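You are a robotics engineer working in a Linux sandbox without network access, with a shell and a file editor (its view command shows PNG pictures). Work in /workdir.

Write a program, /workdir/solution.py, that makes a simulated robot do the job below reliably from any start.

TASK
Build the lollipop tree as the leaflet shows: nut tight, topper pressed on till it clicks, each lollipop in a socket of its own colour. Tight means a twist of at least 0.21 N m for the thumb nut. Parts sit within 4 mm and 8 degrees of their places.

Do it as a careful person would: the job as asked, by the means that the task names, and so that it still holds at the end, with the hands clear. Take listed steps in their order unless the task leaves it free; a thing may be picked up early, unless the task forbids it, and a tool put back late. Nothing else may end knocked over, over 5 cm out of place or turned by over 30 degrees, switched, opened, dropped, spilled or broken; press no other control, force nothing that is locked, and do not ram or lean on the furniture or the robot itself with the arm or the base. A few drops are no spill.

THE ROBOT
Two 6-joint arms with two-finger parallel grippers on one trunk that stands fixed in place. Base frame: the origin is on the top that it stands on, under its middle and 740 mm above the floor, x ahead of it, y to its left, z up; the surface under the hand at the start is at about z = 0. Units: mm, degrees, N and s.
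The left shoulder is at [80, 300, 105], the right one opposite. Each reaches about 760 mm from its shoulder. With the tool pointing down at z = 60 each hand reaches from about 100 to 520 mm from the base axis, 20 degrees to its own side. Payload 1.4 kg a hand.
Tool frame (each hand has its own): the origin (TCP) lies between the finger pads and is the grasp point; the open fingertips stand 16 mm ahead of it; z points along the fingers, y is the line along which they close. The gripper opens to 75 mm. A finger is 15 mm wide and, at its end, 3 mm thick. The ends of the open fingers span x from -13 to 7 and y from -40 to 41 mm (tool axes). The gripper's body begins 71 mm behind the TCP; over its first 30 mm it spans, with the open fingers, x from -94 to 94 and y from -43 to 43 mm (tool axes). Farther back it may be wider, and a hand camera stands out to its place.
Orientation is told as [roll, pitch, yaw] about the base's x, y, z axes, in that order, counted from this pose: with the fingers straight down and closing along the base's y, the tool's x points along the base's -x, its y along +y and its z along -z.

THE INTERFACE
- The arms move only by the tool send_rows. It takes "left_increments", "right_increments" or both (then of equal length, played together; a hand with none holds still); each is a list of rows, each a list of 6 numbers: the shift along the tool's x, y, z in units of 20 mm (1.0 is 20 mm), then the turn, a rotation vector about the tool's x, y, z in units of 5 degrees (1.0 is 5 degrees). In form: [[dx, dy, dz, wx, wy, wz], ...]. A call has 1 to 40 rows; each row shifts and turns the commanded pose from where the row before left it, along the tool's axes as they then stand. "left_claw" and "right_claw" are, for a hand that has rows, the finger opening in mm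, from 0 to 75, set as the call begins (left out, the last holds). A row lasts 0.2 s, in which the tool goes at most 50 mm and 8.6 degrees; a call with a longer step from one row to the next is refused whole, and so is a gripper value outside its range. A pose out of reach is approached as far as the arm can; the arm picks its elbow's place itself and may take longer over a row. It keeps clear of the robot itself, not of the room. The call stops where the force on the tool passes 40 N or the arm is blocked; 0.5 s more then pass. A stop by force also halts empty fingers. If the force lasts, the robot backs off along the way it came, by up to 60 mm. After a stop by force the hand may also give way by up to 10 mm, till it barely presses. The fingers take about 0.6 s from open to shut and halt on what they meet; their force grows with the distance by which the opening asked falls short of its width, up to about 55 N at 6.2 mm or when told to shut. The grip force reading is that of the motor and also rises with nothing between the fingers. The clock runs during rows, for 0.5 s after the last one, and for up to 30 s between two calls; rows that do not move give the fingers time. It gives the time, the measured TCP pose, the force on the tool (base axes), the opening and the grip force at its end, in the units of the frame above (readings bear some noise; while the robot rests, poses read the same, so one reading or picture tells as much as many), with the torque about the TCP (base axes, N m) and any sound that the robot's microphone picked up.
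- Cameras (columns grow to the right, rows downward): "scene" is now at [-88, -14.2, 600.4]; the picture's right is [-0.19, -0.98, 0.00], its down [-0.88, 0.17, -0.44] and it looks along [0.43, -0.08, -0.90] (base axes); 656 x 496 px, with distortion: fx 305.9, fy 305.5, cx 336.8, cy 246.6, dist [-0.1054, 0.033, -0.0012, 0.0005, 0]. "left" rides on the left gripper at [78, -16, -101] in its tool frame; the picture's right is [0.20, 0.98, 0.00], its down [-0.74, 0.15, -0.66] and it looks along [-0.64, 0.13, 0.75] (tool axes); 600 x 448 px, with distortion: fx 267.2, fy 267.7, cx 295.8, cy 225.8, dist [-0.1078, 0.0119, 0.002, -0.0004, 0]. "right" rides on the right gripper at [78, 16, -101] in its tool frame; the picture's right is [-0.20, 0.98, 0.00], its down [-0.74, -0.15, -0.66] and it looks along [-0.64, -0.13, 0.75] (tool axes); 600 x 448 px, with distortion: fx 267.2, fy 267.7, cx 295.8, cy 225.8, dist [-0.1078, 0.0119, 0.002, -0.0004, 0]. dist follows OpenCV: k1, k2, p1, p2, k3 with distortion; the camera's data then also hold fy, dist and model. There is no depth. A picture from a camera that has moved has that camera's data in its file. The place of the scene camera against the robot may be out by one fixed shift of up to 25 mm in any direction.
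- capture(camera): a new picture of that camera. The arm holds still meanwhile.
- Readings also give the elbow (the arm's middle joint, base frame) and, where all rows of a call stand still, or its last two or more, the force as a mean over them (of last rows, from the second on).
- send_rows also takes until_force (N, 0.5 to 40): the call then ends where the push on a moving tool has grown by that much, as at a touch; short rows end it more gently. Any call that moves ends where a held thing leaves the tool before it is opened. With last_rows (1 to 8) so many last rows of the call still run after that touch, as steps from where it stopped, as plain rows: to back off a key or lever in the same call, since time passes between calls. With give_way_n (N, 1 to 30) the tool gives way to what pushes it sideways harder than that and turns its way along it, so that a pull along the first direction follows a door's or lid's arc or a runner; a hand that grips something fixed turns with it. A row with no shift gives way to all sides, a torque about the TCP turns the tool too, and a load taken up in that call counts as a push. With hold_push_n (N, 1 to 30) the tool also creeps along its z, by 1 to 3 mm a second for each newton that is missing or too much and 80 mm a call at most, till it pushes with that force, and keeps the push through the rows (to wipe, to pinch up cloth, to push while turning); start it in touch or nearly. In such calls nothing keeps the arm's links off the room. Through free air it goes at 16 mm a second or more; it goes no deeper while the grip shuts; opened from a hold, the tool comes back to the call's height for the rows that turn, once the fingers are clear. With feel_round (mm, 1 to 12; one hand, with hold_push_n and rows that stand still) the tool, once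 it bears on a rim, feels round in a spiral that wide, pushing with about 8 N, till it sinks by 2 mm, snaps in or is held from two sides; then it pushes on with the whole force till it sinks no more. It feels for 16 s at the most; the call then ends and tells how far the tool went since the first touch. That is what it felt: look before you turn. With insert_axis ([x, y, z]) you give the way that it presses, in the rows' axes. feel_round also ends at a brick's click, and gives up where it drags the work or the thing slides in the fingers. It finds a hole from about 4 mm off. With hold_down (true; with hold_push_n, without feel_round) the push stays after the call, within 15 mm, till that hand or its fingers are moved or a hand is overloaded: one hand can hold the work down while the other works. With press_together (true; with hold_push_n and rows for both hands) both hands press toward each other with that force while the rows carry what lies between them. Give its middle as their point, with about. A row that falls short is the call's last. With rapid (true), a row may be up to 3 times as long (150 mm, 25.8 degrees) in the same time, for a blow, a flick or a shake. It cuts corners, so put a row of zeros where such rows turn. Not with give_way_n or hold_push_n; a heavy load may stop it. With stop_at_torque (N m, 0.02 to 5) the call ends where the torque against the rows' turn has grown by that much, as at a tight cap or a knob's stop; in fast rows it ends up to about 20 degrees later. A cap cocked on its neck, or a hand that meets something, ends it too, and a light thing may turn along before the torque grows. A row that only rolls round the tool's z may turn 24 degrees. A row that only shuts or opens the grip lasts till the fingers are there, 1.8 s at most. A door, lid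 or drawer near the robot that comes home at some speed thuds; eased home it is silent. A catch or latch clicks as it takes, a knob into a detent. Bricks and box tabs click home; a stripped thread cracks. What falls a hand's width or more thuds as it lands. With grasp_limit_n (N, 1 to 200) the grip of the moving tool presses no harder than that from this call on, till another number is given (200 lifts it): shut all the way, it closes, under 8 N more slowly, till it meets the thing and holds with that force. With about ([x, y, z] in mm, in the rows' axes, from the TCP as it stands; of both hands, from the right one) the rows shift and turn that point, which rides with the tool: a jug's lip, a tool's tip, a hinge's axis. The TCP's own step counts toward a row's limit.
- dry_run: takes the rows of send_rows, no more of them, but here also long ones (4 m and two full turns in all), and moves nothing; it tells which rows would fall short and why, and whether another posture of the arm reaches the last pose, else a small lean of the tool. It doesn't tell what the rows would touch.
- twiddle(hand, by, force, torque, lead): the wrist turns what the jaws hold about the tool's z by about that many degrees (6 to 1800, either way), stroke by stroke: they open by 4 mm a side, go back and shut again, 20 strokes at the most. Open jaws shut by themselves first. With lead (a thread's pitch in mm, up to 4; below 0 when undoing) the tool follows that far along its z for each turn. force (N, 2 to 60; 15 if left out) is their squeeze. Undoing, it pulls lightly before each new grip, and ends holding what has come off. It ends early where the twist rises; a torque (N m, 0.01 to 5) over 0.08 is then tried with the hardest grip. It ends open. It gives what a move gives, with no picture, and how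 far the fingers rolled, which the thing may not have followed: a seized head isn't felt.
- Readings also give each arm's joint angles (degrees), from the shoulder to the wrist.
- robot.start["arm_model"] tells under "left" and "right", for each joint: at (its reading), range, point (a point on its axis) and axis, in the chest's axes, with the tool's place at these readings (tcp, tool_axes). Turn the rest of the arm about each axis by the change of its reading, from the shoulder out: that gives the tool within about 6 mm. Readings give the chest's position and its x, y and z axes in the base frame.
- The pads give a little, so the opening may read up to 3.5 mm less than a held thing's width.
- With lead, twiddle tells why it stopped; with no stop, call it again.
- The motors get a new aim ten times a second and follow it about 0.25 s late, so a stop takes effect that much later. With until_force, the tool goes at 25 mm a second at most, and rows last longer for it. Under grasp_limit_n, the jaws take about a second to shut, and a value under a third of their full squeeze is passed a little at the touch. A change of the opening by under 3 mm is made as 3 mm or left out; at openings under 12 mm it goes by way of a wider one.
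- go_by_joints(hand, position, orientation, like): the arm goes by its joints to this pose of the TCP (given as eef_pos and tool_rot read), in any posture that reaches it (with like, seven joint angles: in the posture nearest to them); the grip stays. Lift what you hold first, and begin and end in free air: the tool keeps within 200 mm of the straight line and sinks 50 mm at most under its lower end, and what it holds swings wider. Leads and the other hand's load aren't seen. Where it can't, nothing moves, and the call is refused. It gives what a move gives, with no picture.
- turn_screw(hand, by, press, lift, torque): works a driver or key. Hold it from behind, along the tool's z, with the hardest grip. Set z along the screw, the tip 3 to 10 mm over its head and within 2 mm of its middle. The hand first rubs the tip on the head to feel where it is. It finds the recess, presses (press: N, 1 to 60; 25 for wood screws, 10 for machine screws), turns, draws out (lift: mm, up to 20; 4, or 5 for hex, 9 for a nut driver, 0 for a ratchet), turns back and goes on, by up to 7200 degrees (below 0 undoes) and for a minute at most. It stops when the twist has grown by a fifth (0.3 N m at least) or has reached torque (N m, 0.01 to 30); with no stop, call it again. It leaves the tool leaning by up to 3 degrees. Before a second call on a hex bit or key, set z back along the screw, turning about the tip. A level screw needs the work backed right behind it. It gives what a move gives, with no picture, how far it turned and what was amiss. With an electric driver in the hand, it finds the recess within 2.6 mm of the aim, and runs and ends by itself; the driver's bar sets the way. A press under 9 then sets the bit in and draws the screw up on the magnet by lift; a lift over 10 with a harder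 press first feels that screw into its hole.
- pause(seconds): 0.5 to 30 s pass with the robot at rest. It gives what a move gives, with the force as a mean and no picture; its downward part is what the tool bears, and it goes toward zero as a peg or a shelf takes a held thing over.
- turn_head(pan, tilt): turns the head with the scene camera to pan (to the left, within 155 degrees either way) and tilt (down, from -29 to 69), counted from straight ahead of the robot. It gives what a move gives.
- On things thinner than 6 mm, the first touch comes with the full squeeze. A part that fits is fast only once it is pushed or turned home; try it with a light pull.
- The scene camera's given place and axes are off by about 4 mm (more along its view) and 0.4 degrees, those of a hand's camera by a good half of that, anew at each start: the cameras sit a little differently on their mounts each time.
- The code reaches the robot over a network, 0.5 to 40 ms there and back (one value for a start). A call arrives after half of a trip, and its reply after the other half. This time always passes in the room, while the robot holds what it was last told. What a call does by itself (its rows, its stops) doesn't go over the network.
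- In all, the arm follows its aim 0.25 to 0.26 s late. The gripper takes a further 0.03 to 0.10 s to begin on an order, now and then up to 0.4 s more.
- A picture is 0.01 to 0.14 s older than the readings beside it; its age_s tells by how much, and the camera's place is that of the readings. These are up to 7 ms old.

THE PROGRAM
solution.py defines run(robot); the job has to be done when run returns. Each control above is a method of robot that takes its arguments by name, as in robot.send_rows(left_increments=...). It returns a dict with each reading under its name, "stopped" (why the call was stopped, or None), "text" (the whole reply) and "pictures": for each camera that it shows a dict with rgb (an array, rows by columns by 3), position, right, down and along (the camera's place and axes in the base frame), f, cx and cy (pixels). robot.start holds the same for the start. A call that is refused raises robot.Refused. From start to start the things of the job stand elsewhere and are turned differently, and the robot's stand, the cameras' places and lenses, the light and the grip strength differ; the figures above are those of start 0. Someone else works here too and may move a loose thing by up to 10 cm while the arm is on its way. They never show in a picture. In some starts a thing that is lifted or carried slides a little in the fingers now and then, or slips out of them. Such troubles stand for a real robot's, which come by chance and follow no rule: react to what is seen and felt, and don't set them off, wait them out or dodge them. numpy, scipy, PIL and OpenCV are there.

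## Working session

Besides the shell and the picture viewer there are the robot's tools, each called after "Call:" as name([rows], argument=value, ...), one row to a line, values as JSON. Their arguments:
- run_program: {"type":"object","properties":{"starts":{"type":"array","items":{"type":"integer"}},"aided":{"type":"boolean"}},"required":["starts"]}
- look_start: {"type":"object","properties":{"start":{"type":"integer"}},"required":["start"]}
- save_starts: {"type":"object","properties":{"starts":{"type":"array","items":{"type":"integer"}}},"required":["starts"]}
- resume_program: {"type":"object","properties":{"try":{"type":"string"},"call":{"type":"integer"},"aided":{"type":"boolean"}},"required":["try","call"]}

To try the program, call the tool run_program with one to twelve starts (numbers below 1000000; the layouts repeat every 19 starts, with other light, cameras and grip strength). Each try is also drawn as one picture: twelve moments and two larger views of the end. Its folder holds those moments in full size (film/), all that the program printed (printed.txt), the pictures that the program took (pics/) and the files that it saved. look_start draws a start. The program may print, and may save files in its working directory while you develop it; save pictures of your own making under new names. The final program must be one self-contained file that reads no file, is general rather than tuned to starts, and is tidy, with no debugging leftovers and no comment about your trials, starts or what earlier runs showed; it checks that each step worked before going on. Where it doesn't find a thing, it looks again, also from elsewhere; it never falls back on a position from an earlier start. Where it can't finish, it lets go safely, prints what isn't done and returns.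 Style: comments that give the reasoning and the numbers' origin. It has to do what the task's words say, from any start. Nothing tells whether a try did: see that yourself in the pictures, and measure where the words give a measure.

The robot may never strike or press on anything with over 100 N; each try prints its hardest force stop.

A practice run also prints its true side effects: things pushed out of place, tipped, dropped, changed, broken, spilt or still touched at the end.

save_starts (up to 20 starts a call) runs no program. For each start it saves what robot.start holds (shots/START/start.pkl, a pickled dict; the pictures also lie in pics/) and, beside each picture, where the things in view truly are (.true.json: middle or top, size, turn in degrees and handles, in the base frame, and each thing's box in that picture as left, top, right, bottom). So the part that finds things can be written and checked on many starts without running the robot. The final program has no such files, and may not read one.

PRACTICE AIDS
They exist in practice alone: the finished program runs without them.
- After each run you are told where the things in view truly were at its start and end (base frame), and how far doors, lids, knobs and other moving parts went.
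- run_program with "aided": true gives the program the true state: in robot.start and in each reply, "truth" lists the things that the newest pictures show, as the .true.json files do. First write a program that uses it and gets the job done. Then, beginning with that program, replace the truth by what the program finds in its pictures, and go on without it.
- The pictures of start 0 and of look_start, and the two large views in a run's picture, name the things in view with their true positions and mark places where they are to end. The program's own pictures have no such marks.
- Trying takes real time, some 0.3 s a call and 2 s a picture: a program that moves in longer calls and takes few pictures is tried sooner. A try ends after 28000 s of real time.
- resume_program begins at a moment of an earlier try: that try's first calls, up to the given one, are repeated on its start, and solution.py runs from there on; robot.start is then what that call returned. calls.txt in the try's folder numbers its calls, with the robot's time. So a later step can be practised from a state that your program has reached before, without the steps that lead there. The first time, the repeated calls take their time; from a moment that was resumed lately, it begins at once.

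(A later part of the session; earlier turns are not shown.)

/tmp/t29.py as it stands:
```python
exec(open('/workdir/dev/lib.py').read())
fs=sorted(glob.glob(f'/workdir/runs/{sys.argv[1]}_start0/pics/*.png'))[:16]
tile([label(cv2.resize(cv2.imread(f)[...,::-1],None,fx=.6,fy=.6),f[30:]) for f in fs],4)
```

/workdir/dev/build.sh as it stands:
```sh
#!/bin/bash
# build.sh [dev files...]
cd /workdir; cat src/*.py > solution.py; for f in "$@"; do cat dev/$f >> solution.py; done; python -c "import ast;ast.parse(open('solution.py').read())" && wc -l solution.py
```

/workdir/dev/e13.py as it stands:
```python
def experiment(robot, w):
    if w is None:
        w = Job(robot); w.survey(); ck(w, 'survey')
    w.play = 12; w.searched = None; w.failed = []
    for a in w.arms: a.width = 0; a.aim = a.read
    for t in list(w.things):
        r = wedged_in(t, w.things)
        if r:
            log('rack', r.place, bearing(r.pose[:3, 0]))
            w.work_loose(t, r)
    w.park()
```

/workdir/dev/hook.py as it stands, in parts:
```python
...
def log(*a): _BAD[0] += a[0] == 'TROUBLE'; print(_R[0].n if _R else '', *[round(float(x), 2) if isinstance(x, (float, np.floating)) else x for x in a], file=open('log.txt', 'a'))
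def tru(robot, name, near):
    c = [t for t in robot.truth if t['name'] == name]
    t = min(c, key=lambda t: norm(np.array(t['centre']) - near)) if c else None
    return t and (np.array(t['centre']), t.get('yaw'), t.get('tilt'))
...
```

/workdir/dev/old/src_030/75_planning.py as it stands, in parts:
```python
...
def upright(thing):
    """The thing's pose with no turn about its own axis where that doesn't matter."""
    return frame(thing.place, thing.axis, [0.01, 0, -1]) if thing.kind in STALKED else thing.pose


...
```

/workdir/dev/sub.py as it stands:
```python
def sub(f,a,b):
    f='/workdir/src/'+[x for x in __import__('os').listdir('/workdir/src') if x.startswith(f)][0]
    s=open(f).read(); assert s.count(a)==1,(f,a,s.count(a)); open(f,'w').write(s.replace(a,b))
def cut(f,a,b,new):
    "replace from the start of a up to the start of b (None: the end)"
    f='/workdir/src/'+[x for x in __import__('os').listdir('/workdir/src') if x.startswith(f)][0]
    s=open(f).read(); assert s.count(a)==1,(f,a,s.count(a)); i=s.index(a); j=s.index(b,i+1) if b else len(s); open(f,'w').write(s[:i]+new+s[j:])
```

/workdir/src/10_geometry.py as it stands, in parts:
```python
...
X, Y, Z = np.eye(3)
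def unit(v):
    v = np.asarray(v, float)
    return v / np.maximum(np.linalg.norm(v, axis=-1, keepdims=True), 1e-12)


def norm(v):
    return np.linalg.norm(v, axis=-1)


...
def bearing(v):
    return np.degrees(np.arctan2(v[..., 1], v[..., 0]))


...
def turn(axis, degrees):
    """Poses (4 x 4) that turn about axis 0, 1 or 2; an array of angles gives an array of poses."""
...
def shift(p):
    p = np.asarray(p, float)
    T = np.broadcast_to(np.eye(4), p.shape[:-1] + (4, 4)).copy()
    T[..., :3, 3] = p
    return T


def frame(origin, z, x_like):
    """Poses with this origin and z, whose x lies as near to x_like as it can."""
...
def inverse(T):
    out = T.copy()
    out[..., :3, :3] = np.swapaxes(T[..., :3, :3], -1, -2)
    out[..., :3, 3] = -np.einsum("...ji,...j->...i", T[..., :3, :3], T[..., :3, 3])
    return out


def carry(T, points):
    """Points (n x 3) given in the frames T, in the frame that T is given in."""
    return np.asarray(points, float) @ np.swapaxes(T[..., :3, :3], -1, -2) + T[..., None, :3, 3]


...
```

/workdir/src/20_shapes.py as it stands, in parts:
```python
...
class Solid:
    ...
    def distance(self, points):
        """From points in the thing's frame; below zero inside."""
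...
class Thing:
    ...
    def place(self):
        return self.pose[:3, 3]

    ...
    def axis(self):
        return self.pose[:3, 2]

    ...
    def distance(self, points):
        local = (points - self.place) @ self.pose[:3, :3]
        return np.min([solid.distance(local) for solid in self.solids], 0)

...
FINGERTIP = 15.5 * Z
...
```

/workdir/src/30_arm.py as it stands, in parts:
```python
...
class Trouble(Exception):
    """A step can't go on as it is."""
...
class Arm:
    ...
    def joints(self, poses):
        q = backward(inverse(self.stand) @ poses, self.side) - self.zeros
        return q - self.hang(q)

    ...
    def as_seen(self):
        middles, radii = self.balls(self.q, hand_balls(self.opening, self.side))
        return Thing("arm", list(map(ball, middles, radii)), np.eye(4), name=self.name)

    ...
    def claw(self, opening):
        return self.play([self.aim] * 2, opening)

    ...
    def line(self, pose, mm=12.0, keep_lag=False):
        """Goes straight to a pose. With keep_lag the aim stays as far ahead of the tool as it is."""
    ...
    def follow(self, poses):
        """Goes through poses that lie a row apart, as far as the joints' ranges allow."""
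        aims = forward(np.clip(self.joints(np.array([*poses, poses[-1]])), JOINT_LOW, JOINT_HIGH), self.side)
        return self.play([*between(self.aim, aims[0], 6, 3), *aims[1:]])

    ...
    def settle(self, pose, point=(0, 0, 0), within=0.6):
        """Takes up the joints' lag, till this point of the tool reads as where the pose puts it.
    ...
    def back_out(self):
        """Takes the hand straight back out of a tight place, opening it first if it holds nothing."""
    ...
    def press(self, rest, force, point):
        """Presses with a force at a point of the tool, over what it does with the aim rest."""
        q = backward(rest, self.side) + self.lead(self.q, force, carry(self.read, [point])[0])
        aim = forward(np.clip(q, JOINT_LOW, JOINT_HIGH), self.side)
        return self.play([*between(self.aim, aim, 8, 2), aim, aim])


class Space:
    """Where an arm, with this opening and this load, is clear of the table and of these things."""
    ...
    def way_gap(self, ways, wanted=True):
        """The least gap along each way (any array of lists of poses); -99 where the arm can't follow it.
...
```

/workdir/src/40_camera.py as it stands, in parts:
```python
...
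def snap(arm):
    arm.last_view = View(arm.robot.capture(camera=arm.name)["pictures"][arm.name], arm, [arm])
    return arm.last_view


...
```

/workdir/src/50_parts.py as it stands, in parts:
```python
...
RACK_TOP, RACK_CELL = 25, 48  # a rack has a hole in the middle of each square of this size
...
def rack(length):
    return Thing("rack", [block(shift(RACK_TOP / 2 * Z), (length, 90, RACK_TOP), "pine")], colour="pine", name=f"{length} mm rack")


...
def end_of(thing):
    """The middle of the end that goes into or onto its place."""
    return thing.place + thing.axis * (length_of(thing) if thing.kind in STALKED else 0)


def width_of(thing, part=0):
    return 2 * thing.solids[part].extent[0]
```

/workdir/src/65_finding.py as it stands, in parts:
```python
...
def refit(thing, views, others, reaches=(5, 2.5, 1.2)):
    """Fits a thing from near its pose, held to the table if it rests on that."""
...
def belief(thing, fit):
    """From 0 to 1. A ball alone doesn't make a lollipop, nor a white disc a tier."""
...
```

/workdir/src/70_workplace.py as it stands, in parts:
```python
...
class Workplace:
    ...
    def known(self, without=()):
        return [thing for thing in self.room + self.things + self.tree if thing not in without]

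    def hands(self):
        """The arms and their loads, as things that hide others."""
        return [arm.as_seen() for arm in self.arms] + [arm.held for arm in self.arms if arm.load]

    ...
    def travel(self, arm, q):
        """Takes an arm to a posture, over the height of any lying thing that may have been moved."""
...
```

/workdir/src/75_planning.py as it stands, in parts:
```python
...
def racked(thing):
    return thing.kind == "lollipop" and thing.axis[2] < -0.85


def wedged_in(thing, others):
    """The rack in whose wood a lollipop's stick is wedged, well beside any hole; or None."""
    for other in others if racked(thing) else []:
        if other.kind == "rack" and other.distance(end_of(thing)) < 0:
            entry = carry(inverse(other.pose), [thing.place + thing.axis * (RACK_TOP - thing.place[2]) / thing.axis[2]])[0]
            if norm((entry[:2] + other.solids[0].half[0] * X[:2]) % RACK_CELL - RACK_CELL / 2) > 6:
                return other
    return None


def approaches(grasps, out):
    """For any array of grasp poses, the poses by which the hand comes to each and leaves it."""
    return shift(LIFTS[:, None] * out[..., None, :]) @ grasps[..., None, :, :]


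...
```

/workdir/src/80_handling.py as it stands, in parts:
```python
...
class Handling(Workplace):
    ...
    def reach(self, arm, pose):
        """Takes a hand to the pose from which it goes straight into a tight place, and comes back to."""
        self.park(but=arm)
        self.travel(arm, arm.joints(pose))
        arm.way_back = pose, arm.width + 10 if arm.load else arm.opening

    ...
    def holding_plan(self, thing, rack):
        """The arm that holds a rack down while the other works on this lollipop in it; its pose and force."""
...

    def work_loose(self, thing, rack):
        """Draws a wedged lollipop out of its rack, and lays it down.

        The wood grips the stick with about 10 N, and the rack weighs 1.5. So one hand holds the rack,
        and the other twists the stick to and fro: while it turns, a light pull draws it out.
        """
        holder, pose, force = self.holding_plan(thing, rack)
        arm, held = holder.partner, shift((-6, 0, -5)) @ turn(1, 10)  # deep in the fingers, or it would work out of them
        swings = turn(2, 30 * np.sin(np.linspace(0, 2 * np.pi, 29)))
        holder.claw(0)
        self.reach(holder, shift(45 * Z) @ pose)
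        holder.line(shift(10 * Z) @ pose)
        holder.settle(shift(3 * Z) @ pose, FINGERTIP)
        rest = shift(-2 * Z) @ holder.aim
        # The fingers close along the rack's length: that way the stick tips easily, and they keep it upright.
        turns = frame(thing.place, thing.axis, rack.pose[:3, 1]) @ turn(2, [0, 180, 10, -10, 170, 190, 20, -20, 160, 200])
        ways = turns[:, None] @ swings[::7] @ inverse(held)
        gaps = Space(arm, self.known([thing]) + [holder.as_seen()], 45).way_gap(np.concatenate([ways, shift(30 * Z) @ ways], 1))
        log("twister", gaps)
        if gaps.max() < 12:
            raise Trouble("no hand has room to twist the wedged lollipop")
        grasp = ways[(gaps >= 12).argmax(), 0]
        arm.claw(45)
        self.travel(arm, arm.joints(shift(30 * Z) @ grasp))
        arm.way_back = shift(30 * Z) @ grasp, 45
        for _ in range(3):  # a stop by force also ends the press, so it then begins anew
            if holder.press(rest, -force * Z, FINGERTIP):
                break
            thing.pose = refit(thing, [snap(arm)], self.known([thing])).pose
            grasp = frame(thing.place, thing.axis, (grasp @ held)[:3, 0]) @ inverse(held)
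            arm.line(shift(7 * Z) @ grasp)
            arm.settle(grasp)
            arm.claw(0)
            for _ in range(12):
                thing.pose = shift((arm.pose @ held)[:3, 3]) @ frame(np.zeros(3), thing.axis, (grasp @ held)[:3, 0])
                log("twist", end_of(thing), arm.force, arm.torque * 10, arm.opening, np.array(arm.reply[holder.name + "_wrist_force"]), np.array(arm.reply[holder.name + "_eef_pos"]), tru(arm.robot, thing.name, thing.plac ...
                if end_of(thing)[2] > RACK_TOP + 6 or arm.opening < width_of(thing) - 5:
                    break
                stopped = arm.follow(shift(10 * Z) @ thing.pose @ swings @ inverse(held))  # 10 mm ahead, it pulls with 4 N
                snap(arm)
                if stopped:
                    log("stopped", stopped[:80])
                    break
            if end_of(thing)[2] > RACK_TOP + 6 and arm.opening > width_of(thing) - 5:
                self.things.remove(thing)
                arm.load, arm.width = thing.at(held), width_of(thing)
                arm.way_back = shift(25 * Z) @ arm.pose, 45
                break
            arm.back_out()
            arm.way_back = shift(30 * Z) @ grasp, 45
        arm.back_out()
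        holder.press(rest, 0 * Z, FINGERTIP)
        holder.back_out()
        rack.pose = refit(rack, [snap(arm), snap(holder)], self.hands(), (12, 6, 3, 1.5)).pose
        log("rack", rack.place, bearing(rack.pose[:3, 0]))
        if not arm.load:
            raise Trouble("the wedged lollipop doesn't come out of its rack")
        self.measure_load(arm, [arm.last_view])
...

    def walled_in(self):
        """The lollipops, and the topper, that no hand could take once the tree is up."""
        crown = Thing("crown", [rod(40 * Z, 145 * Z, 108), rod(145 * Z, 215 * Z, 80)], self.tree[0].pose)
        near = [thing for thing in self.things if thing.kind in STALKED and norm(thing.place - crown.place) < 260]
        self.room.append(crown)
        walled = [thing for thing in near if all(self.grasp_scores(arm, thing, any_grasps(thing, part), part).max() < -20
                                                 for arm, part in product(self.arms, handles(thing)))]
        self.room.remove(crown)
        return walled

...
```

```bash
cd /workdir; cat src/85_building.py
```

```text
# ----------------------------------------------------------------------------------------------
# Looking at the tree
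# ----------------------------------------------------------------------------------------------

class Watching(Handling):
    """The workplace, with the means to measure the tree and what is held over it."""

    @property
    def tiers(self):
        return [thing for thing in self.tree if "tier" in thing.kind]

    def move_tree(self, motion):
        for thing in self.tree:
            thing.pose = motion @ thing.pose

    def measure_post(self):
        """Finds the post's place and turn from straight above, where its chamfer shows grey on red."""
        thing = self.tree[0]
        views = self.look_at(thing.place + CHAMFER * Z, 2, (120, 160), (82, 90))
        if not views:
            raise Trouble("no arm can look down the post")
        yaws, scores = np.arange(0, 180, 3.0), 0
        spots = [(a * x, b * y, CHAMFER + 1) for x, y in ((6.5, 0), (6.5, 3), (0, 7), (3, 7)) for a in (-1, 1) for b in (-1, 1)]
        for view in views:
            red = likeness(tint(view.colours(carry(shift(thing.place) @ turn(2, yaws), spots))), "red")
            scores = scores + red[:, 8:].sum(1) - red[:, :8].sum(1)
        rough = shift(thing.place) @ turn(2, yaws[ndimage.gaussian_filter1d(scores, 3, mode="wrap").argmax()])
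        fits = [Fit(Thing("chamfer", thing.solids[3:], rough), [view], (2, 2, 0.1, 0.1, 0.1, 10), (2.5, 1.2, 0.8)) for view in views]
        steps = [step_of(inverse(rough) @ fit.pose) for fit in fits if fit.quality > 0.5]
        if not steps:
            raise Trouble("the post's turn can't be made out")
        self.move_tree(rough @ pose_of(np.median(steps, 0) * [1, 1, 0, 0, 0, 1]) @ inverse(thing.pose))
        log("post", thing.place, bearing(thing.pose[:3, 0]), np.array(steps)[:, 5])

    def measure_tree(self):
        """Finds anew how the tree stands: its base is loose, and the tiers have some play on the post."""
        guide = (self.tiers or self.tree)[0]
        views = self.look_at(guide.place + 45 * Z, 2, (180, 250), (40, 70))
        fit = refit(guide, views, self.known([guide]))
        found = guide.at(fit.pose)
        if belief(guide, fit) < 0.4:
            self.park()
            views.append(self.head.look(bearing(guide.place)))
            found = find_large(guide, views, self.known(self.tree), norm((GRID - guide.place)[..., :2]) < 130)
        if not found:
            raise Trouble("the tree isn't in sight")
        log("tree", belief(guide, fit), step_of(inverse(guide.pose) @ found.pose))
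        self.move_tree(laid_flat(found) @ inverse(laid_flat(guide)))
        for thing in self.tiers:
            fit = Fit(thing, views, (2, 2, 1, 0.5, 0.5, 3), (4, 2, 1.2), self.known([thing]))
            log("tier", belief(thing, fit), step_of(inverse(thing.pose) @ fit.pose))
            if belief(thing, fit) > 0.3:
                thing.pose = fit.pose
        if not self.tiers:
            self.measure_post()

    def watch(self, arm, goal):
        """Puts the free hand's camera where it sees the held stalk from the side; gives that arm, or None."""
        other, end = arm.partner, end_of(arm.held)
        seated = arm.as_thing(arm.joints(goal.seat @ inverse(arm.load.pose)))
        q, eyes = self.viewpoints(other, [arm.held.place, end - 40 * goal.out], (130, 280), (5, 70), [seated, arm.held])
        blocking = Obstacles(self.things + self.tree + [arm.as_seen()])
        shown = sum(~blocking.hide(eyes, end + goal.out * up) * worth for up, worth in ((-6, 0.4), (12, 0.4), (32, 0.2)))
        # The holding hand's own camera can't tell how the stalk swings about the line of the grip.
        scores = shown * np.abs(unit(eyes - end) @ arm.pose[:3, 1]) * np.sqrt(150 / norm(eyes - end))
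        for k in np.argsort(-scores)[:3]:
            try:
                if scores[k] > 0.15:
                    self.travel(other, q[k])
                    log("watch", len(q), scores[k], eyes[k] - end)
                    return other
            except Trouble:
                continue
        log("watch", len(q), "none")
        return None

    def views_of(self, goal, arms):
        """New views by these arms (None: the head), each shifted till the goal's mark is where it shows it.

        What is measured in them is then free of the cameras' own errors, which reach a millimetre or two.
        """
        views = [snap(arm) if arm else self.head.look(bearing(goal.parent.place)) for arm in arms]
        tier, mark, beliefs = goal.parent, Thing("mark", [goal.mark], goal.parent.pose), []
        others = [thing for thing in self.tree if thing is not tier] + self.hands()
        for view in views:
            whole = Fit(tier, [view], (2, 2, 1, 0.3, 0.3, 1), (4, 2), others)
            close = Fit(mark.at(whole.pose), [view], (1, 1, 1, 0.1, 0.1, 0.1), (2, 1), others + [tier])
            off, ray = middle_of(mark.at(close.pose)) - middle_of(mark), unit(middle_of(mark) - view.eye)
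            beliefs.append(max(belief(tier, whole), belief(mark, close) - 0.3))
            log(" view", belief(tier, whole), close.quality, off - ray * (off @ ray))
            if beliefs[-1] > 0.25:
                view.pose = shift(ray * (off @ ray) - off) @ view.pose
        if max(beliefs) < 0.25:
            raise Trouble("the tree isn't where it was")
        return views

    def sits(self, goal, views):
        """Whether the views show a part in its seat; None if they don't show the seat."""
        thing = goal.thing.at(goal.seat)
        if thing.kind in STALKED:  # its ball can't stay there unless the stalk is home
            thing = Thing("ball", thing.solids[:1], thing.pose)
        others = [other for other in self.tree if other.name != goal.thing.name or norm(other.place - thing.place) > 10]
        fit = Fit(thing, views, (3, 3, 3, 1, 1, 3), (5, 2.5, 1.2), others + self.hands())
        log("sits", goal.thing.name, fit.count.sum(), belief(thing, fit), step_of(inverse(goal.seat) @ fit.pose))
        if fit.count.sum() < 20:
            return None
        return bool(belief(thing, fit) > 0.3 and -7 < goal.height_of(thing.at(fit.pose)) < 4)


# ----------------------------------------------------------------------------------------------
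# Building the tree
# ----------------------------------------------------------------------------------------------

TIGHT = 0.36  # N m beyond the free nut's drag: well over the 0.21 asked, and half of what turns the base


class Builder(Watching):
    """The leaflet's steps."""

    def bring(self, arm, goal):
        """Holds the part over its place, turned about its axis as suits the hold; gives the slide."""
        turns = turn(2, np.arange(0, 360, 180 if "tier" in goal.thing.kind else 5))
        space = Space(arm, self.known(), width_of(goal.thing) + 10)
        scores, slides = (a[0] for a in goal.rate(space, arm.load.pose[None], turns))
        if scores.max() < 0:
            raise Trouble(f"the {goal.thing.name} sits badly in the fingers")
        if goal.mark:  # the hand's camera should see the stalk and its place
            eyes = (goal.at(goal.start) @ turns @ inverse(arm.load.pose) @ arm.last_view.mount)[:, :3, 3]
            end = end_of(arm.load.at(goal.at(goal.start)))
            scores = scores + sum(2.5 * ~Obstacles(self.tree).hide(eyes, end + up * goal.out) for up in (0, 25))
        # Good turns to either side leave room to twist; chance makes a second try differ from the first.
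        best = (scores + 0.1 * ndimage.gaussian_filter1d(np.maximum(scores, 0), 4, mode="wrap")
                + self.rng.uniform(0, 0.5, len(turns))).argmax()
        goal.pose = goal.pose @ turns[best]
        log("bring", goal.thing.name, arm.name, scores[best], slides[best], angle(arm.load.axis, Z))
        self.reach(arm, goal.at(goal.start + 8) @ inverse(arm.load.pose))
        return slides[best]

    def line_up(self, arm, goal):
        """Puts the held part's end just over its place; tells whether the hold, as now known, allows that."""
        space = Space(arm, self.known(), width_of(goal.thing) + 6)
        if goal.rate(space, arm.load.pose[None], TURNS[:1])[0].max() < 0:
            return False
        arm.settle(goal.at(goal.start) @ inverse(arm.load.pose), end_of(arm.load), 0.4)
        arm.way_back = goal.at(goal.start + 8) @ inverse(arm.load.pose), width_of(goal.thing) + 10
        return True

    def lower(self, arm, goal, height, twist):
        """Lowers the held part to this height over its seat, and tells whether it got there.

        Where it catches, the arm's softness leaves it bearing with a few newtons. It is then twisted
        and circled: turning takes away the friction that keeps it from centring.
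        """
        phase = np.linspace(0, 360, 17)
        for radius in (0, 1.5, 3, 4.5):
            aside = shift(radius * heading(phase) * np.minimum(1, np.minimum(phase, 360 - phase) / 60)[:, None])
            poses = goal.at(height) @ aside @ turn(2, twist * np.sin(np.radians(phase))) @ inverse(arm.load.pose)
            if arm.follow(poses) if radius else arm.line(poses[0], 5):
                return False
            log("lower", height, radius, step_of(inverse(goal.at(height)) @ arm.held.pose), arm.force)
            if goal.height_of(arm.held) < height + 3.5:
                return True
        return False

    def leave(self, arm, goal):
        """Lets the part go in its seat and lifts the hand off it."""
        arm.load = None
        self.tree.append(goal.thing.at(goal.seat))
        arm.back_out()

    def slip_on(self, goal):
        """Puts a sleeve, a tier or the nut onto the post."""
        arm = self.fetch(goal)
        twist = 6 if "tier" in goal.thing.kind else 20  # a tier has only the play of its hole on the post
        for _ in range(3):
            slide = self.bring(arm, goal)
            views = [snap(arm), self.head.look(bearing(goal.parent.place))]
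            self.measure_load(arm, views[:1])
            guide = (self.tiers or self.tree)[0]
            fit = refit(guide, views, self.known([guide]) + self.hands(), (4, 2))
            log("guide", fit.count.sum(), belief(guide, fit), (fit.pose - guide.pose)[:3, 3])
            if fit.count.sum() > 30 and (belief(guide, fit) < 0.2 or norm((fit.pose - guide.pose)[:2, 3]) > 5):
                raise Trouble("the tree isn't where it was")
            # It goes 9 mm past each edge that it can catch on: the stud's tip, then the post's chamfer.
            heights = sorted({max(slide, z - goal.seat[2, 3]) for z in (STUD_TOP - 9, CHAMFER - 9, 0)}, reverse=True)
            if self.line_up(arm, goal) and all(self.lower(arm, goal, height, twist) for height in heights):
                self.leave(arm, goal)
                return [snap(arm)]
            arm.back_out()
        raise Trouble(f"the {goal.thing.name} doesn't go onto the post")

    def plant(self, goal):
        """Puts a lollipop into its socket, or the topper onto the stud."""
        arm = self.fetch(goal)
        self.measure_load(arm, [snap(arm)])
        for _ in range(3):
            self.bring(arm, goal)
            watchers = arm, self.watch(arm, goal)

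            def miss():
                """How far the stalk is off its place's middle, at the height of its end or of the mouth."""
                if self.measure_load(arm, self.views_of(goal, watchers)) < 0.3:
                    return np.inf
                off = norm(carry(inverse(goal.seat), [end_of(arm.held)])[0, :2])
                log(" off", carry(inverse(goal.seat), [end_of(arm.held)])[0, :2], goal.height_of(arm.held))
                dump(self, "over", arm, goal, watchers)
                return off

            ready = miss() < 30 and self.line_up(arm, goal)
            for _ in range(2):
                if not ready or miss() < 0.8:
                    break
                ready = self.line_up(arm, goal)
            stages = [(goal.start - 12, 0), (-1, 0)] if goal.thing.kind == "lollipop" else [(0, 15)]
            # A stick beside its socket would be 8 mm off.
            if ready and all(self.lower(arm, goal, *stage) for stage in stages) and miss() < 4 and goal.height_of(arm.held) < 7:
                self.leave(arm, goal)
                return self.views_of(goal, watchers)
            arm.back_out()
        raise Trouble(f"the {goal.thing.name} doesn't go into its place")

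    def screw_plan(self, goal):
        """The arm, the nut's pose in its hand, and the first and last turn of the longest clear stroke."""
        plans, held = [], np.array([hold(goal.thing, 180 - tilt) for tilt in TILTS])
        ways = goal.at([0, 8, goal.start]) @ (TURNS @ inverse(held)[:, None])[:, :, None]
        for arm in self.arms:
            gaps = Space(arm, self.known([self.tree[-1]]), width_of(goal.thing) + 10).way_gap(ways)
            q = arm.joints(ways[:, :, 0])
            for k, first in product(range(len(held)), range(len(TURNS))):
                n = 0
                while n < 17 and gaps[k, first - n] > 4 and np.abs(q[k, first - n] - q[k, first]).max() <= 15 * n:
                    n += 1
                plans.append((n, arm, held[k], 10.0 * first, 10.0 * (first - n + 1)))
        n, *plan = max(plans, key=lambda plan: plan[0])
        log("screw", n, plan[0].name, angle(plan[1][:3, 2], Z))
        if n < 4:
            raise Trouble("no hand has room to turn the nut")
        return plan

    def tighten(self, arm, grip, first, last, drag):
        """One stroke in small steps, with the twist read at rest after each; tells whether the nut is tight.

        The twist grows by 0.025 N m a degree once the nut bears. Where it stays high without growing,
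        the base or the fingers are slipping, and more turning would gain nothing.
        """
        a, twist, high = first, 0, 0
        while a > last and twist < TIGHT and high < 5:
            a = max(last, a - (12 if twist < 0.1 and a < first else 4))
            arm.follow([grip(a)] * 3)
            twist = arm.torque[2] - drag
            high = high + 1 if twist > 0.26 else 0
            log("  twist", a, twist, arm.opening)
        return twist >= TIGHT or high == 5

    def screw(self, goal):
        """Runs the nut down its thread, stroke by stroke, and tightens it."""
        thing = self.tree[-1]
        arm, held, first, last = self.screw_plan(goal)
        opening, drags = width_of(thing) + 10, [0.05]

        def grip(a):
            return goal.at(goal.height_of(thing)) @ turn(2, a) @ inverse(held)

        arm.claw(opening)
        self.reach(arm, goal.at(goal.start) @ turn(2, first) @ inverse(held))
        arm.line(grip(first))
        for _ in range(int(3 * 360 * (THREAD_TOP - goal.seat[2, 3]) / PITCH / (first - last))):  # thrice what it takes
            arm.settle(grip(first), held[:3, 3], 0.8)
            fit = Fit(thing, [snap(arm)], (1, 1, 2, 0.2, 0.2, 1), (3, 2, 1))
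            if fit.quality > 0.4:
                thing.pose = goal.at(goal.height_of(thing.at(fit.pose)))
            arm.claw(0)
            log("stroke", fit.quality, goal.height_of(thing), arm.opening, np.median(drags))
            if abs(arm.opening - width_of(thing)) > 4:
                raise Trouble("the fingers missed the nut")
            tight = False
            if goal.height_of(thing) > 2.5:
                arm.follow([grip(a) for a in np.linspace(first, last, int((first - last) / 7) + 2)] + [grip(last)] * 2)
                drags.append(arm.torque[2])
            else:
                tight = self.tighten(arm, grip, first, last, np.median(drags))
            arm.line(arm.pose)
            arm.claw(opening)
            here = first - (first + 20 - bearing((inverse(goal.seat) @ arm.pose @ held)[:3, 0])) % 360 + 20
            arm.follow([grip(a) for a in np.linspace(here, first, int(abs(first - here) / 7) + 2)])
            if tight:
                arm.back_out()
                thing.pose = goal.seat
                return
            thing.pose = goal.at(max(0, goal.height_of(thing) - PITCH * (first - last) / 360))
        raise Trouble("the nut doesn't come tight")

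    def press_plan(self, thing):
        """The arm and the grasp on the topper's ball in which pressing it down bends the wrist least."""
        held = np.array([hold(thing, slant) for slant in range(-30, 51, 5)])
        grasps, plans = (thing.pose @ TURNS @ inverse(held)[:, None]).reshape(-1, 4, 4), []
        for arm in self.arms:
            space = Space(arm, self.known([thing]), width_of(thing) + self.play)
            gaps, q = space.way_gap(shift([-8 * Z, 0 * Z, 40 * Z]) @ grasps[:, None]), arm.joints(grasps)
            lead = arm.lead(q, -30 * Z, thing.place)
            costs = np.where((gaps > 4) & (spare(q + lead) > 0), norm(lead * LEVERS), np.inf)
            plans.append((costs.min(), arm, grasps[costs.argmin()]))
        cost, arm, grasp = min(plans, key=lambda plan: plan[0])
        if np.isinf(cost):
            raise Trouble("no hand can press on the topper")
        return arm, grasp

    def press_topper(self):
        """Takes the topper from above and presses it down, harder by steps, till it clicks."""
        thing = self.tree[-1]
        arm, grasp = self.press_plan(thing)
        middle = carry(inverse(grasp), [thing.place])[0]
        arm.claw(width_of(thing) + self.play)
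        self.reach(arm, shift(40 * Z) @ grasp)
        arm.line(grasp)
        arm.settle(grasp, middle)
        arm.claw(0)
        if abs(arm.opening - width_of(thing)) > 4:
            raise Trouble("the fingers missed the topper")
        rest, height, fast = arm.aim, arm.pose[2, 3], False
        for force in range(9, 37, 3):  # push fits take up to 30 N, and the robot stops at 40
            stopped = arm.press(rest, -force * Z, middle)
            log("press", force, stopped, arm.force, arm.pose[2, 3] - height, arm.reply.get("heard"))
            if stopped:
                raise Trouble("the arm gave up pressing the topper")
            if fast:  # this step more has seated it fully
                break
            fast = "heard" in arm.reply["text"]
        if not fast:  # it may have clicked before; if so, a light pull won't lift it
            arm.press(rest, 3 * Z, middle)
            fast = arm.pose[2, 3] < height + 2
        arm.press(rest, 0 * Z, middle)
        arm.back_out()
        if not fast:
            raise Trouble("the topper didn't click")

    def socket_goals(self, tier):
        """The goals of a tier's lollipops, in an order in which none is walled in by the others."""
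        goals, order = [], []
        for socket in tier.solids[2:]:
            thing = lollipop(socket.colour)
            pose = socket.pose @ shift(Z * (SOCKET_LENGTH / 2 - SOCKET_DEPTH + length_of(thing))) @ FLIP
            goals.append(Goal(thing, tier, pose, SOCKET_DEPTH + 4, mark=socket))
        while goals:  # the one that is easiest to reach with all the others in place comes last
            ease = [np.maximum(self.fitting_scores(goal, [g.thing.at(g.seat) for g in goals if g is not goal]), 0).sum()
                    for goal in goals]
            order.insert(0, goals.pop(np.argmax(ease)))
        return order
```

```bash
cd /workdir; cat src/68_calibration.py; ls runs | tail -20; cat runs/038_start0/log.txt
```

```text
# ----------------------------------------------------------------------------------------------
# Finding the robot's own errors
# ----------------------------------------------------------------------------------------------

def ray_misses(first, second, a, b):
    """For rays a and b from the camera poses first and second, two angles: by which they fail to
    meet, and by which they fail to meet on the table."""
    a, b = np.einsum("...ij,...j->...i", first[..., :3, :3], a), np.einsum("...ij,...j->...i", second[..., :3, :3], b)
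    apart, normal = first[..., :3, 3] - second[..., :3, 3], np.cross(a, b)
    skew = np.sum(normal * apart, 1) / np.hypot(norm(np.cross(a, apart)), norm(np.cross(b, apart)))
    grounded = unit(apart - a * first[..., 2, 3:] / np.minimum(a[:, 2:], -0.05))
    return skew, np.sum(np.cross(b, grounded) * unit(normal), 1) / 2


def common_features(views):
    """Spots of wood grain and print that two views share: rows of both views' numbers, a weight and two rays."""
    sift, found = cv2.SIFT_create(900, contrastThreshold=0.012, enable_precise_upscale=True), []
    for view in views:
        spots, looks = sift.detectAndCompute(cv2.cvtColor(view.rgb, cv2.COLOR_RGB2GRAY), view.free)
        if len(spots) < 2:
            raise Trouble("a camera shows nothing")
        found.append((view.lens.rays([spot.pt for spot in spots]), np.sqrt(looks / looks.sum(1, keepdims=True))))
    rows = []
    for i, j in combinations(range(len(views)), 2):
        unlike = 1 - found[i][1] @ found[j][1].T
        best = unlike.argmin(1)
        two_best = np.partition(unlike, 1, axis=1)
        a, b = found[i][0], found[j][0][best]
        # A match has to stand out from the next best, and agree with the readings within 7 degrees.
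        good = (two_best[:, 0] < 0.6 * two_best[:, 1]) & (np.abs(ray_misses(views[i].pose, views[j].pose, a, b)[0]) < 0.12)
        a, b = a[good], b[good]
        if len(a) < 12:
            continue
        _, fitting = cv2.findEssentialMat(a[:, :2] / a[:, 2:], b[:, :2] / b[:, 2:], np.eye(3), cv2.RANSAC, 0.99, 0.004, 60)
        n = 0 if fitting is None else np.count_nonzero(fitting)
        if n >= 12:  # no pair of views counts for more than 25 spots: they share its cameras' errors
            keep = np.flatnonzero(fitting)[::1 + n // 60]
            rows.append(np.c_[np.tile([i, j, min(1, np.sqrt(25 / len(keep)))], (len(a), 1)), a, b][keep])
    if not rows:
        raise Trouble("the pictures have nothing in common")
    return np.concatenate(rows)


class Calibration:
    """The errors of both arms and of the three cameras, as a set of views tells them."""

    # How large they may be, by the robot's description. For each arm: the joints' zeros (degrees),
    # its camera's place (mm) and turn (degrees), its foot's place and lean; then the head's camera.
    SPREAD = np.array(([2.5] * 6 + [2.5] * 3 + [0.3] * 3 + [8, 8, 3, 0.3, 0.6]) * 2 + [15] * 3 + [0.4] * 3)

    def __init__(self, arms, head, views):
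        self.arms, self.head, self.views = arms, head, list(views)
        self.x, self.features = np.zeros(len(self.SPREAD)), common_features(views)

    def cameras(self, x):
        """The poses of all views under these errors, which the arms and the head keep."""
        errors, given = x * self.SPREAD, np.array([view.given for view in self.views])
        self.head.mount = errors[-6:]
        poses = mounted(given, self.head.mount)
        for arm, own in zip(self.arms, np.split(errors[:-6], 2)):
            arm.correct(own)
            mine = [view.owner is arm for view in self.views]
            q = np.array([view.q for view in self.views if view.owner is arm])
            poses[mine] = arm.stand @ forward(q + arm.zeros, arm.side) @ mounted(given[mine], arm.mount)
        return poses

    def spot_misses(self, cameras):
        """Two rays to one spot have to meet, and those to wood grain have to meet at z = 0 (px)."""
        first, second = cameras[self.features[:, :2].T.astype(int)]
        misses = ray_misses(first, second, self.features[:, 3:6], self.features[:, 6:])
        return np.concatenate(misses) * self.views[0].lens.focus[0]

    def spot_weights(self, tolerance):
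        skew, height = np.split(self.spot_misses(self.cameras(self.x)) / tolerance, 2)
        trust = self.features[:, 2] / np.sqrt(1 + skew**2) / tolerance
        return np.r_[trust, trust / (1 + height**2) * (tolerance < 3)]

    def apply(self):
        self.cameras(self.x)
        for arm in self.arms:
            arm.doubt = 0.0
        for view in self.views:
            view.correct()

    def by_spots(self):
        """A first answer, which needs no knowledge of the things; tells how far rays still miss (px)."""
        for tolerance in (20, 10, 5, 2.5, 1.5, 1, 1, 0.7, 0.7):  # px; false matches fade out as it shrinks
            weights = self.spot_weights(tolerance)
            self.x, _ = least_squares(lambda x: np.r_[weights * self.spot_misses(self.cameras(x)), x], self.x, 1)
        self.apply()
        return np.median(np.abs(self.spot_misses(self.cameras(self.x))[:len(self.features)]))

    def by_things(self, things, reaches):
        """Moves the errors and the things together till all outlines meet; tells how far they miss (px)."""
        n = len(self.x)
        for reach in reaches:
            seen = [(k, i, Edges(thing, view, reach, ())) for k, thing in enumerate(things)
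                    for i, view in enumerate(self.views) if view.sees(thing.place) and view.scale(thing.place) > 0.38]
            rows = np.concatenate([
                np.c_[np.tile([k, i, reach * e.view.scale(things[k].place)], (len(e.points), 1)),
                      e.strength * min(1, 4 / np.sqrt(e.strength.sum())), e.points, e.pixels, e.normal][e.strength > 0.2]
                for k, i, e in seen if e.strength.sum() > 5])
            which, where = rows[:, :2].T.astype(int)
            wide, weight, points, pixels, normals = rows[:, 2], rows[:, 3], rows[:, 4:7], rows[:, 7:9], rows[:, 9:]
            lenses = {view.owner: view.lens for view in self.views}
            shown_by = [np.array([view.owner is owner for view in self.views])[where] for owner in lenses]
            free = np.array([(30, 30, 0.1, 0.1, 0.1, 30) if rests(thing) else [30] * 6 for thing in things])
            starts = [laid_flat(thing) if rests(thing) else thing.pose for thing in things]

            def posed(y):
                return np.array([mounted_about(pose, step) for pose, step in zip(starts, y * free)])

            def misses(cameras, poses):
                local, found = carry((inverse(cameras)[:, None] @ poses)[where, which], points[:, None])[:, 0], pixels.copy()
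                for lens, mine in zip(lenses.values(), shown_by):
                    found[mine] = lens.pixels(local[mine])
                return np.r_[np.sum((found - pixels) * normals, 1), self.spot_misses(cameras)]

            y = np.zeros((len(things), 6))
            for narrowing in (0.6, 0.3):
                cameras, poses, tolerance = self.cameras(self.x), posed(y), np.maximum(0.5, wide * narrowing)
                r = misses(cameras, poses)
                trust = np.r_[weight / np.hypot(tolerance, r[:len(rows)]), self.spot_weights(max(0.7, reach / 3))]
                J = np.zeros((len(r), n + y.size), np.float32)
                for j in range(n):
                    J[:, j] = (misses(self.cameras(self.x + 1e-3 * np.eye(n)[j]), poses) - r) / 1e-3 * trust
                for j in range(6):  # a point hangs on one thing alone, so all things can be nudged at once
                    slope = (misses(cameras, posed(y + 1e-4 * np.eye(6)[j])) - r) / 1e-4 * trust
                    J[np.arange(len(rows)), n + 6 * which + j] = slope[:len(rows)]
                J = csr_matrix(J).astype(float)
                change = np.linalg.solve((J.T @ J).toarray() + np.eye(n + y.size), J.T @ (trust * r) + np.r_[self.x, y.ravel()])
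                self.x, y = self.x - change[:n], y - change[n:].reshape(-1, 6)
            for thing, pose in zip(things, posed(y)):
                thing.pose = pose
            self.apply()
        return np.median(np.abs(misses(self.cameras(self.x), posed(y))[:len(rows)]))
031_start12
031_start13
031_start14
031_start15
031_start16
031_start17
031_start18
031_start3
031_start6
031_start7
031_start9
032_start0
033_start0
034_start0
035_start0
036_start0
037_start0
038_start0
039_start0
040_start0
60 rack [310.4 299.5   0.2] 5.49
60 hold [35.3 26.7] [-20.3  -7.6] 0.48 7.56 [-0.   0.8 -0.6]
67 twister [-99.  -99.  -99.   23.4 -99.    5.2 -99.   25.  -99.    6.7]
77 twist [340.3 329.4   5.3] [-1.5  0.2  0.1] [-0.3 -0.1 -1.8] 24.6 [-0.1 -1.5  8.1] [292.9 274.   43. ] (array([347., 324.,  51.]), 110.0, 0)
79 twist [341.  328.4  13.7] [ -0.6   0.2 -13.6] [-4.7 -0.4  0. ] 25.2 [0.  1.3 8.8] [297.  273.3  42.4] (array([346., 329.,  56.]), 109.0, 6)
81 stopped stopped in row 31 (left hand): the force on the tool passed its limit at 40 N (t
92 twist [346.2 332.9  13.4] [-1.2  0.4  0.5] [-0.1  0.   0.1] 25.2 [-1.3 -0.5  7.7] [296.4 273.6  41.8] (array([353., 326.,  51.]), 122.0, 6)
94 twist [345.7 332.4  22.9] [-0.7  0.3 -1.2] [-0.3 -0.5  0.3] 25.2 [-2.1 -1.1  7.5] [296.5 273.7  41.8] (array([352., 326.,  61.]), 123.0, 6)
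96 twist [345.1 333.8  33.8] [-1.   0.6 -0.3] [ 0.2 -0.3  0.5] 25.2 [-0.9 -0.7  7.5] [296.8 274.   41.6] (array([352., 328.,  72.]), 123.0, 6)
101 rack [302.5 299.1   0.2] -4.85
101 held 0.28 [-0.3  0.2 -0.6] [12.  66.1  5.1] 25.2
```

```bash
cd /workdir; cat dev/sub.py; cat > /tmp/ed1.py <<'EOF'
exec(open('/workdir/dev/sub.py').read())
cut('75', 'def wedged_in(', 'def approaches(', '''def to_hole(thing, rack):
    """The way from where a stick enters a rack's top to the nearest hole."""
    entry = carry(inverse(rack.pose), [thing.place + thing.axis * (RACK_TOP - thing.place[2]) / thing.axis[2]])[0]
    return rack.pose[:3, :2] @ (RACK_CELL / 2 - (entry[:2] + rack.solids[0].half[0] * X[:2]) % RACK_CELL)


def wedged_in(thing, others):
    """The rack in whose wood a lollipop's stick is wedged, or None. A free stick is within 3 mm of a hole's middle."""
    racks = [other for other in others if other.kind == "rack" and racked(thing) and other.distance(end_of(thing)) < 0]
    return next((rack for rack in racks if norm(to_hole(thing, rack)) > 6), None)


''')
cut('80', '    def work_loose(', '    def walled_in(', '''    def work_loose(self, thing, rack):
        """Works a wedged lollipop along the crack that it is in, into the next hole.

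        The wood grips the stick with about 10 N, and the rack weighs 1.5. So one hand holds the rack,
        and the other twists the stick to and fro: while it turns, a light push moves it.
        """
        holder, pose, force = self.holding_plan(thing, rack)
        arm, held = holder.partner, shift((-6, 0, -5)) @ turn(1, 10)  # deep in the fingers, or it would work out of them
        swings = turn(2, 30 * np.sin(np.linspace(0, 2 * np.pi, 29)))
        holder.claw(0)
        self.reach(holder, shift(45 * Z) @ pose)
        holder.line(shift(10 * Z) @ pose)
        holder.settle(shift(3 * Z) @ pose, FINGERTIP)
        rest = shift(-2 * Z) @ holder.aim
        # The fingers close along the rack's length: that way the stick tips easily, and they keep it upright.
        turns = frame(thing.place, thing.axis, rack.pose[:3, 1]) @ turn(2, [0, 180, 10, -10, 170, 190, 20, -20, 160, 200])
        ways = turns[:, None] @ swings[::7] @ inverse(held)
        gaps = Space(arm, self.known([thing]) + [holder.as_seen()], 45).way_gap(np.concatenate([ways, shift(40 * Z) @ ways], 1))
        log("twister", gaps)
        if gaps.max() < 12:
            raise Trouble("no hand has room to twist the wedged lollipop")
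        grasp = ways[(gaps >= 12).argmax(), 0]
        arm.claw(45)
        self.travel(arm, arm.joints(shift(40 * Z) @ grasp))
        for tries_left in range(4, -1, -1):
            view = snap(arm)
            for one in rack, thing:  # the rack gives a little under the work
                fit = refit(one, [view], self.known([one]) + self.hands(), (12, 6, 3, 1.5))
                one.pose = fit.pose
            way, grasp = to_hole(thing, rack), frame(thing.place, thing.axis, (grasp @ held)[:3, 0]) @ inverse(held)
            log("look", belief(thing, fit), rack.place, bearing(rack.pose[:3, 0]), way, thing.place, thing.axis * 57, tru(arm.robot, thing.name, thing.place))
            # A stop by force also ends the other hand's press, so that is begun anew each time.
            if not (tries_left and belief(thing, fit) > 0.4 and wedged_in(thing, [rack])) or holder.press(rest, -force * Z, FINGERTIP):
                break
            arm.way_back = shift(40 * Z) @ grasp, 45
            if not arm.line(shift(7 * Z) @ grasp) and arm.settle(grasp) and not arm.claw(0) and arm.opening > width_of(thing) - 5:
                start = arm.pose @ held
                for lead in (8, 14, 20, 26):  # the arm gives about 4 mm for each newton
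                    stopped = arm.follow(shift(lead * unit(way)) @ start @ swings @ inverse(held))
                    snap(arm)
                    log("twist", stopped and stopped[:70], (arm.pose @ held - start)[:3, 3], arm.force, arm.torque * 10, arm.opening, np.array(arm.reply[holder.name + "_wrist_force"]), np.array(arm.reply[holder.name + "_eef_pos"]), tru(arm.robot, thing.name, thing.place))
                    if stopped or (arm.pose @ held - start)[:3, 3] @ unit(way) > norm(way) - 2:
                        break
                thing.pose = shift((arm.pose @ held - start)[:3, 3] * [1, 1, 0]) @ thing.pose
                arm.way_back = shift(40 * Z) @ thing.pose @ inverse(thing.pose) @ frame(thing.place, thing.axis, start[:3, 0]) @ inverse(held), 45
            arm.back_out()
        holder.press(rest, 0 * Z, FINGERTIP)
        holder.back_out()

''')
EOF
python /tmp/ed1.py; dev/build.sh hook.py e13.py; cat dev/resume.txt
```

```text
def sub(f,a,b):
    f='/workdir/src/'+[x for x in __import__('os').listdir('/workdir/src') if x.startswith(f)][0]
    s=open(f).read(); assert s.count(a)==1,(f,a,s.count(a)); open(f,'w').write(s.replace(a,b))
def cut(f,a,b,new):
    "replace from the start of a up to the start of b (None: the end)"
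    f='/workdir/src/'+[x for x in __import__('os').listdir('/workdir/src') if x.startswith(f)][0]
    s=open(f).read(); assert s.count(a)==1,(f,a,s.count(a)); i=s.index(a); j=s.index(b,i+1) if b else len(s); open(f,'w').write(s[:i]+new+s[j:])
2811 solution.py
023_start0/ck_60_survey.pkl
```

```bash
cd /workdir; python - <<'EOF'
exec(open('/workdir/dev/sub.py').read())
sub('80', "shift(40 * Z) @ thing.pose @ inverse(thing.pose) @ frame(thing.place", "shift(40 * Z) @ frame(thing.place")
EOF
dev/build.sh hook.py e13.py
```

```text
2811 solution.py
```

Call:
resume_program(try="023_start0", call=60, aided=true)

```text
start 0: the program ran to its end; ended at 206 s after 48 calls; force stops 0; side effects: none; picture: runs/041_start0/film.png
truly, at the start (base frame, mm): short sleeve middle [485.0, 202.0, 11.0], turned -13.0 degrees; long sleeve middle [312.0, 422.0, 23.0], turned -7.0 degrees; large tier middle [325.0, 115.0, 15.0], turned -89.0 degrees; small tier middle [324.0, -253.0, 15.0], turned 13.0 degrees; red lollipop middle [141.0, -32.0, 9.0], turned 76.0 degrees; yellow lollipop middle [273.0, -493.0, 9.0], turned 78.0 degrees; red lollipop middle [259.0, -555.0, 9.0], turned 91.0 degrees; yellow lollipop middle [348.0, 326.0, 51.0], turned 108.0 degrees; red lollipop middle [180.0, -387.0, 9.0], turned 151.0 degrees; yellow lollipop middle [453.0, -32.0, 9.0], turned -5.0 degrees; red lollipop middle [167.0, 216.0, 9.0], turned -56.0 degrees; yellow lollipop middle [495.0, 290.0, 9.0], turned 19.0 degrees; green lollipop middle [130.0, -134.0, 9.0], turned -158.0 degrees; purple lollipop middle [82.0, 62.0, 9.0], turned 15.0 degrees; orange lollipop middle [112.0, -498.0, 9.0], turned -120.0 degrees; green lollipop middle [424.0, 395.0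, 9.0], turned -146.0 degrees
truly, at the end (base frame, mm): short sleeve middle [485.0, 202.0, 11.0], turned -13.0 degrees; long sleeve middle [312.0, 422.0, 23.0], turned -7.0 degrees; large tier middle [325.0, 116.0, 15.0], turned -90.0 degrees; small tier middle [324.0, -253.0, 15.0], turned 13.0 degrees; red lollipop middle [141.0, -32.0, 9.0], turned 76.0 degrees; yellow lollipop middle [273.0, -493.0, 9.0], turned 78.0 degrees; red lollipop middle [259.0, -555.0, 9.0], turned 91.0 degrees; yellow lollipop middle [335.0, 335.0, 51.0], turned 133.0 degrees; red lollipop middle [180.0, -387.0, 9.0], turned 151.0 degrees; yellow lollipop middle [453.0, -32.0, 9.0], turned -5.0 degrees; red lollipop middle [167.0, 216.0, 9.0], turned -56.0 degrees; yellow lollipop middle [495.0, 290.0, 9.0], turned 19.0 degrees; green lollipop middle [130.0, -134.0, 9.0], turned -158.0 degrees; purple lollipop middle [82.0, 62.0, 9.0], turned 15.0 degrees; orange lollipop middle [112.0, -498.0, 9.0], turned -120.0 degrees; green lollipop middle [424.0, 395.0, 9.0], turned -146.0 degrees
```

```bash
cd /workdir; cat runs/041_start0/log.txt; cat /tmp/t31.py; python /tmp/t29.py 041
```

```text
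60 rack [310.4 299.5   0.2] 5.49
60 hold [35.3 26.7] [-20.3  -7.6] 0.48 7.56 [-0.   0.8 -0.6]
67 twister [-99.  -99.  -99.   23.4 -99.    5.2 -99.   25.  -99.    6.7]
70 look 0.53 [308.8 294.6   0. ] 0.01 [ 15.  -10.6   0. ] [342.8 328.1  82.6] [ -1.    1.2 -57. ] (array([347., 325.,  51.]), 111.0, 0)
79 twist None [6.6 0.3 2.3] [-0.7  2.3 -3.4] [-1.7  1.7 -2.1] 24.9 [0.2 0.8 7. ] [294.5 273.9  43.3] (array([354., 328.,  51.]), 121.0, 1)
81 twist None [13.7 -4.4  2.4] [1.9 1.4 0.3] [-2.   5.1 -0.9] 24.9 [0.3 0.1 6.8] [294.1 273.8  43.2] (array([361., 325.,  51.]), 121.0, 1)
83 twist None [18.5 -8.1  3.1] [ 1.5  0.7 -3.2] [ 2.1  2.9 -2.5] 24.9 [-0.4  1.6  7.8] [293.9 273.6  43.2] (array([366., 324.,  51.]), 121.0, 1)
87 look 0.56 [306. 294.  -0.] 6.78 [-10.5  -8.8   0. ] [360.8 329.5  80.4] [  0.5   2.9 -56.9] (array([365., 330.,  51.]), 133.0, 2)
96 twist None [-2.5 -0.9  3.6] [ 0.6 -1.8 10.7] [-0.2  1.1 -0.3] 24.9 [ 0.4 -0.3  7.6] [294.2 273.7  43.4] (array([365., 332.,  52.]), 124.0, 3)
98 twist None [-8.8 -5.3  5.3] [ 0.9 -1.6  6.1] [-1.7  5.3  0.7] 24.9 [ 0.2 -0.1  7. ] [294.5 273.4  43.1] (array([358., 332.,  51.]), 124.0, 3)
100 twist stopped in row 29 (left hand): the held thing left the tool; the comma [-12.1 -14.3   2.4] [0.1 0.2 0.7] [0.  0.2 0.1] 0.0 [ 0.   0.3 -0.3] [293.9 278.   52.4] (array([346., 337.,  51.]), 139.0, 1)
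104 look 0.08 [310.3 299.7  -0. ] 15.47 [ 6.1 14.9 -0. ] [342.8 316.5  80.2] [  1.3   4.4 -56.8] (array([346., 337.,  51.]), 132.0, 1)
exec(open('/workdir/dev/lib.py').read())
fs=sorted(glob.glob(f'/workdir/runs/{sys.argv[1]}_start0/pics/*left.png'))[:12]
tile([label(cv2.resize(cv2.imread(f)[20:260,170:430,::-1],None,fx=1.4,fy=1.4,interpolation=cv2.INTER_CUBIC),f[30:]) for f in fs],4)
```

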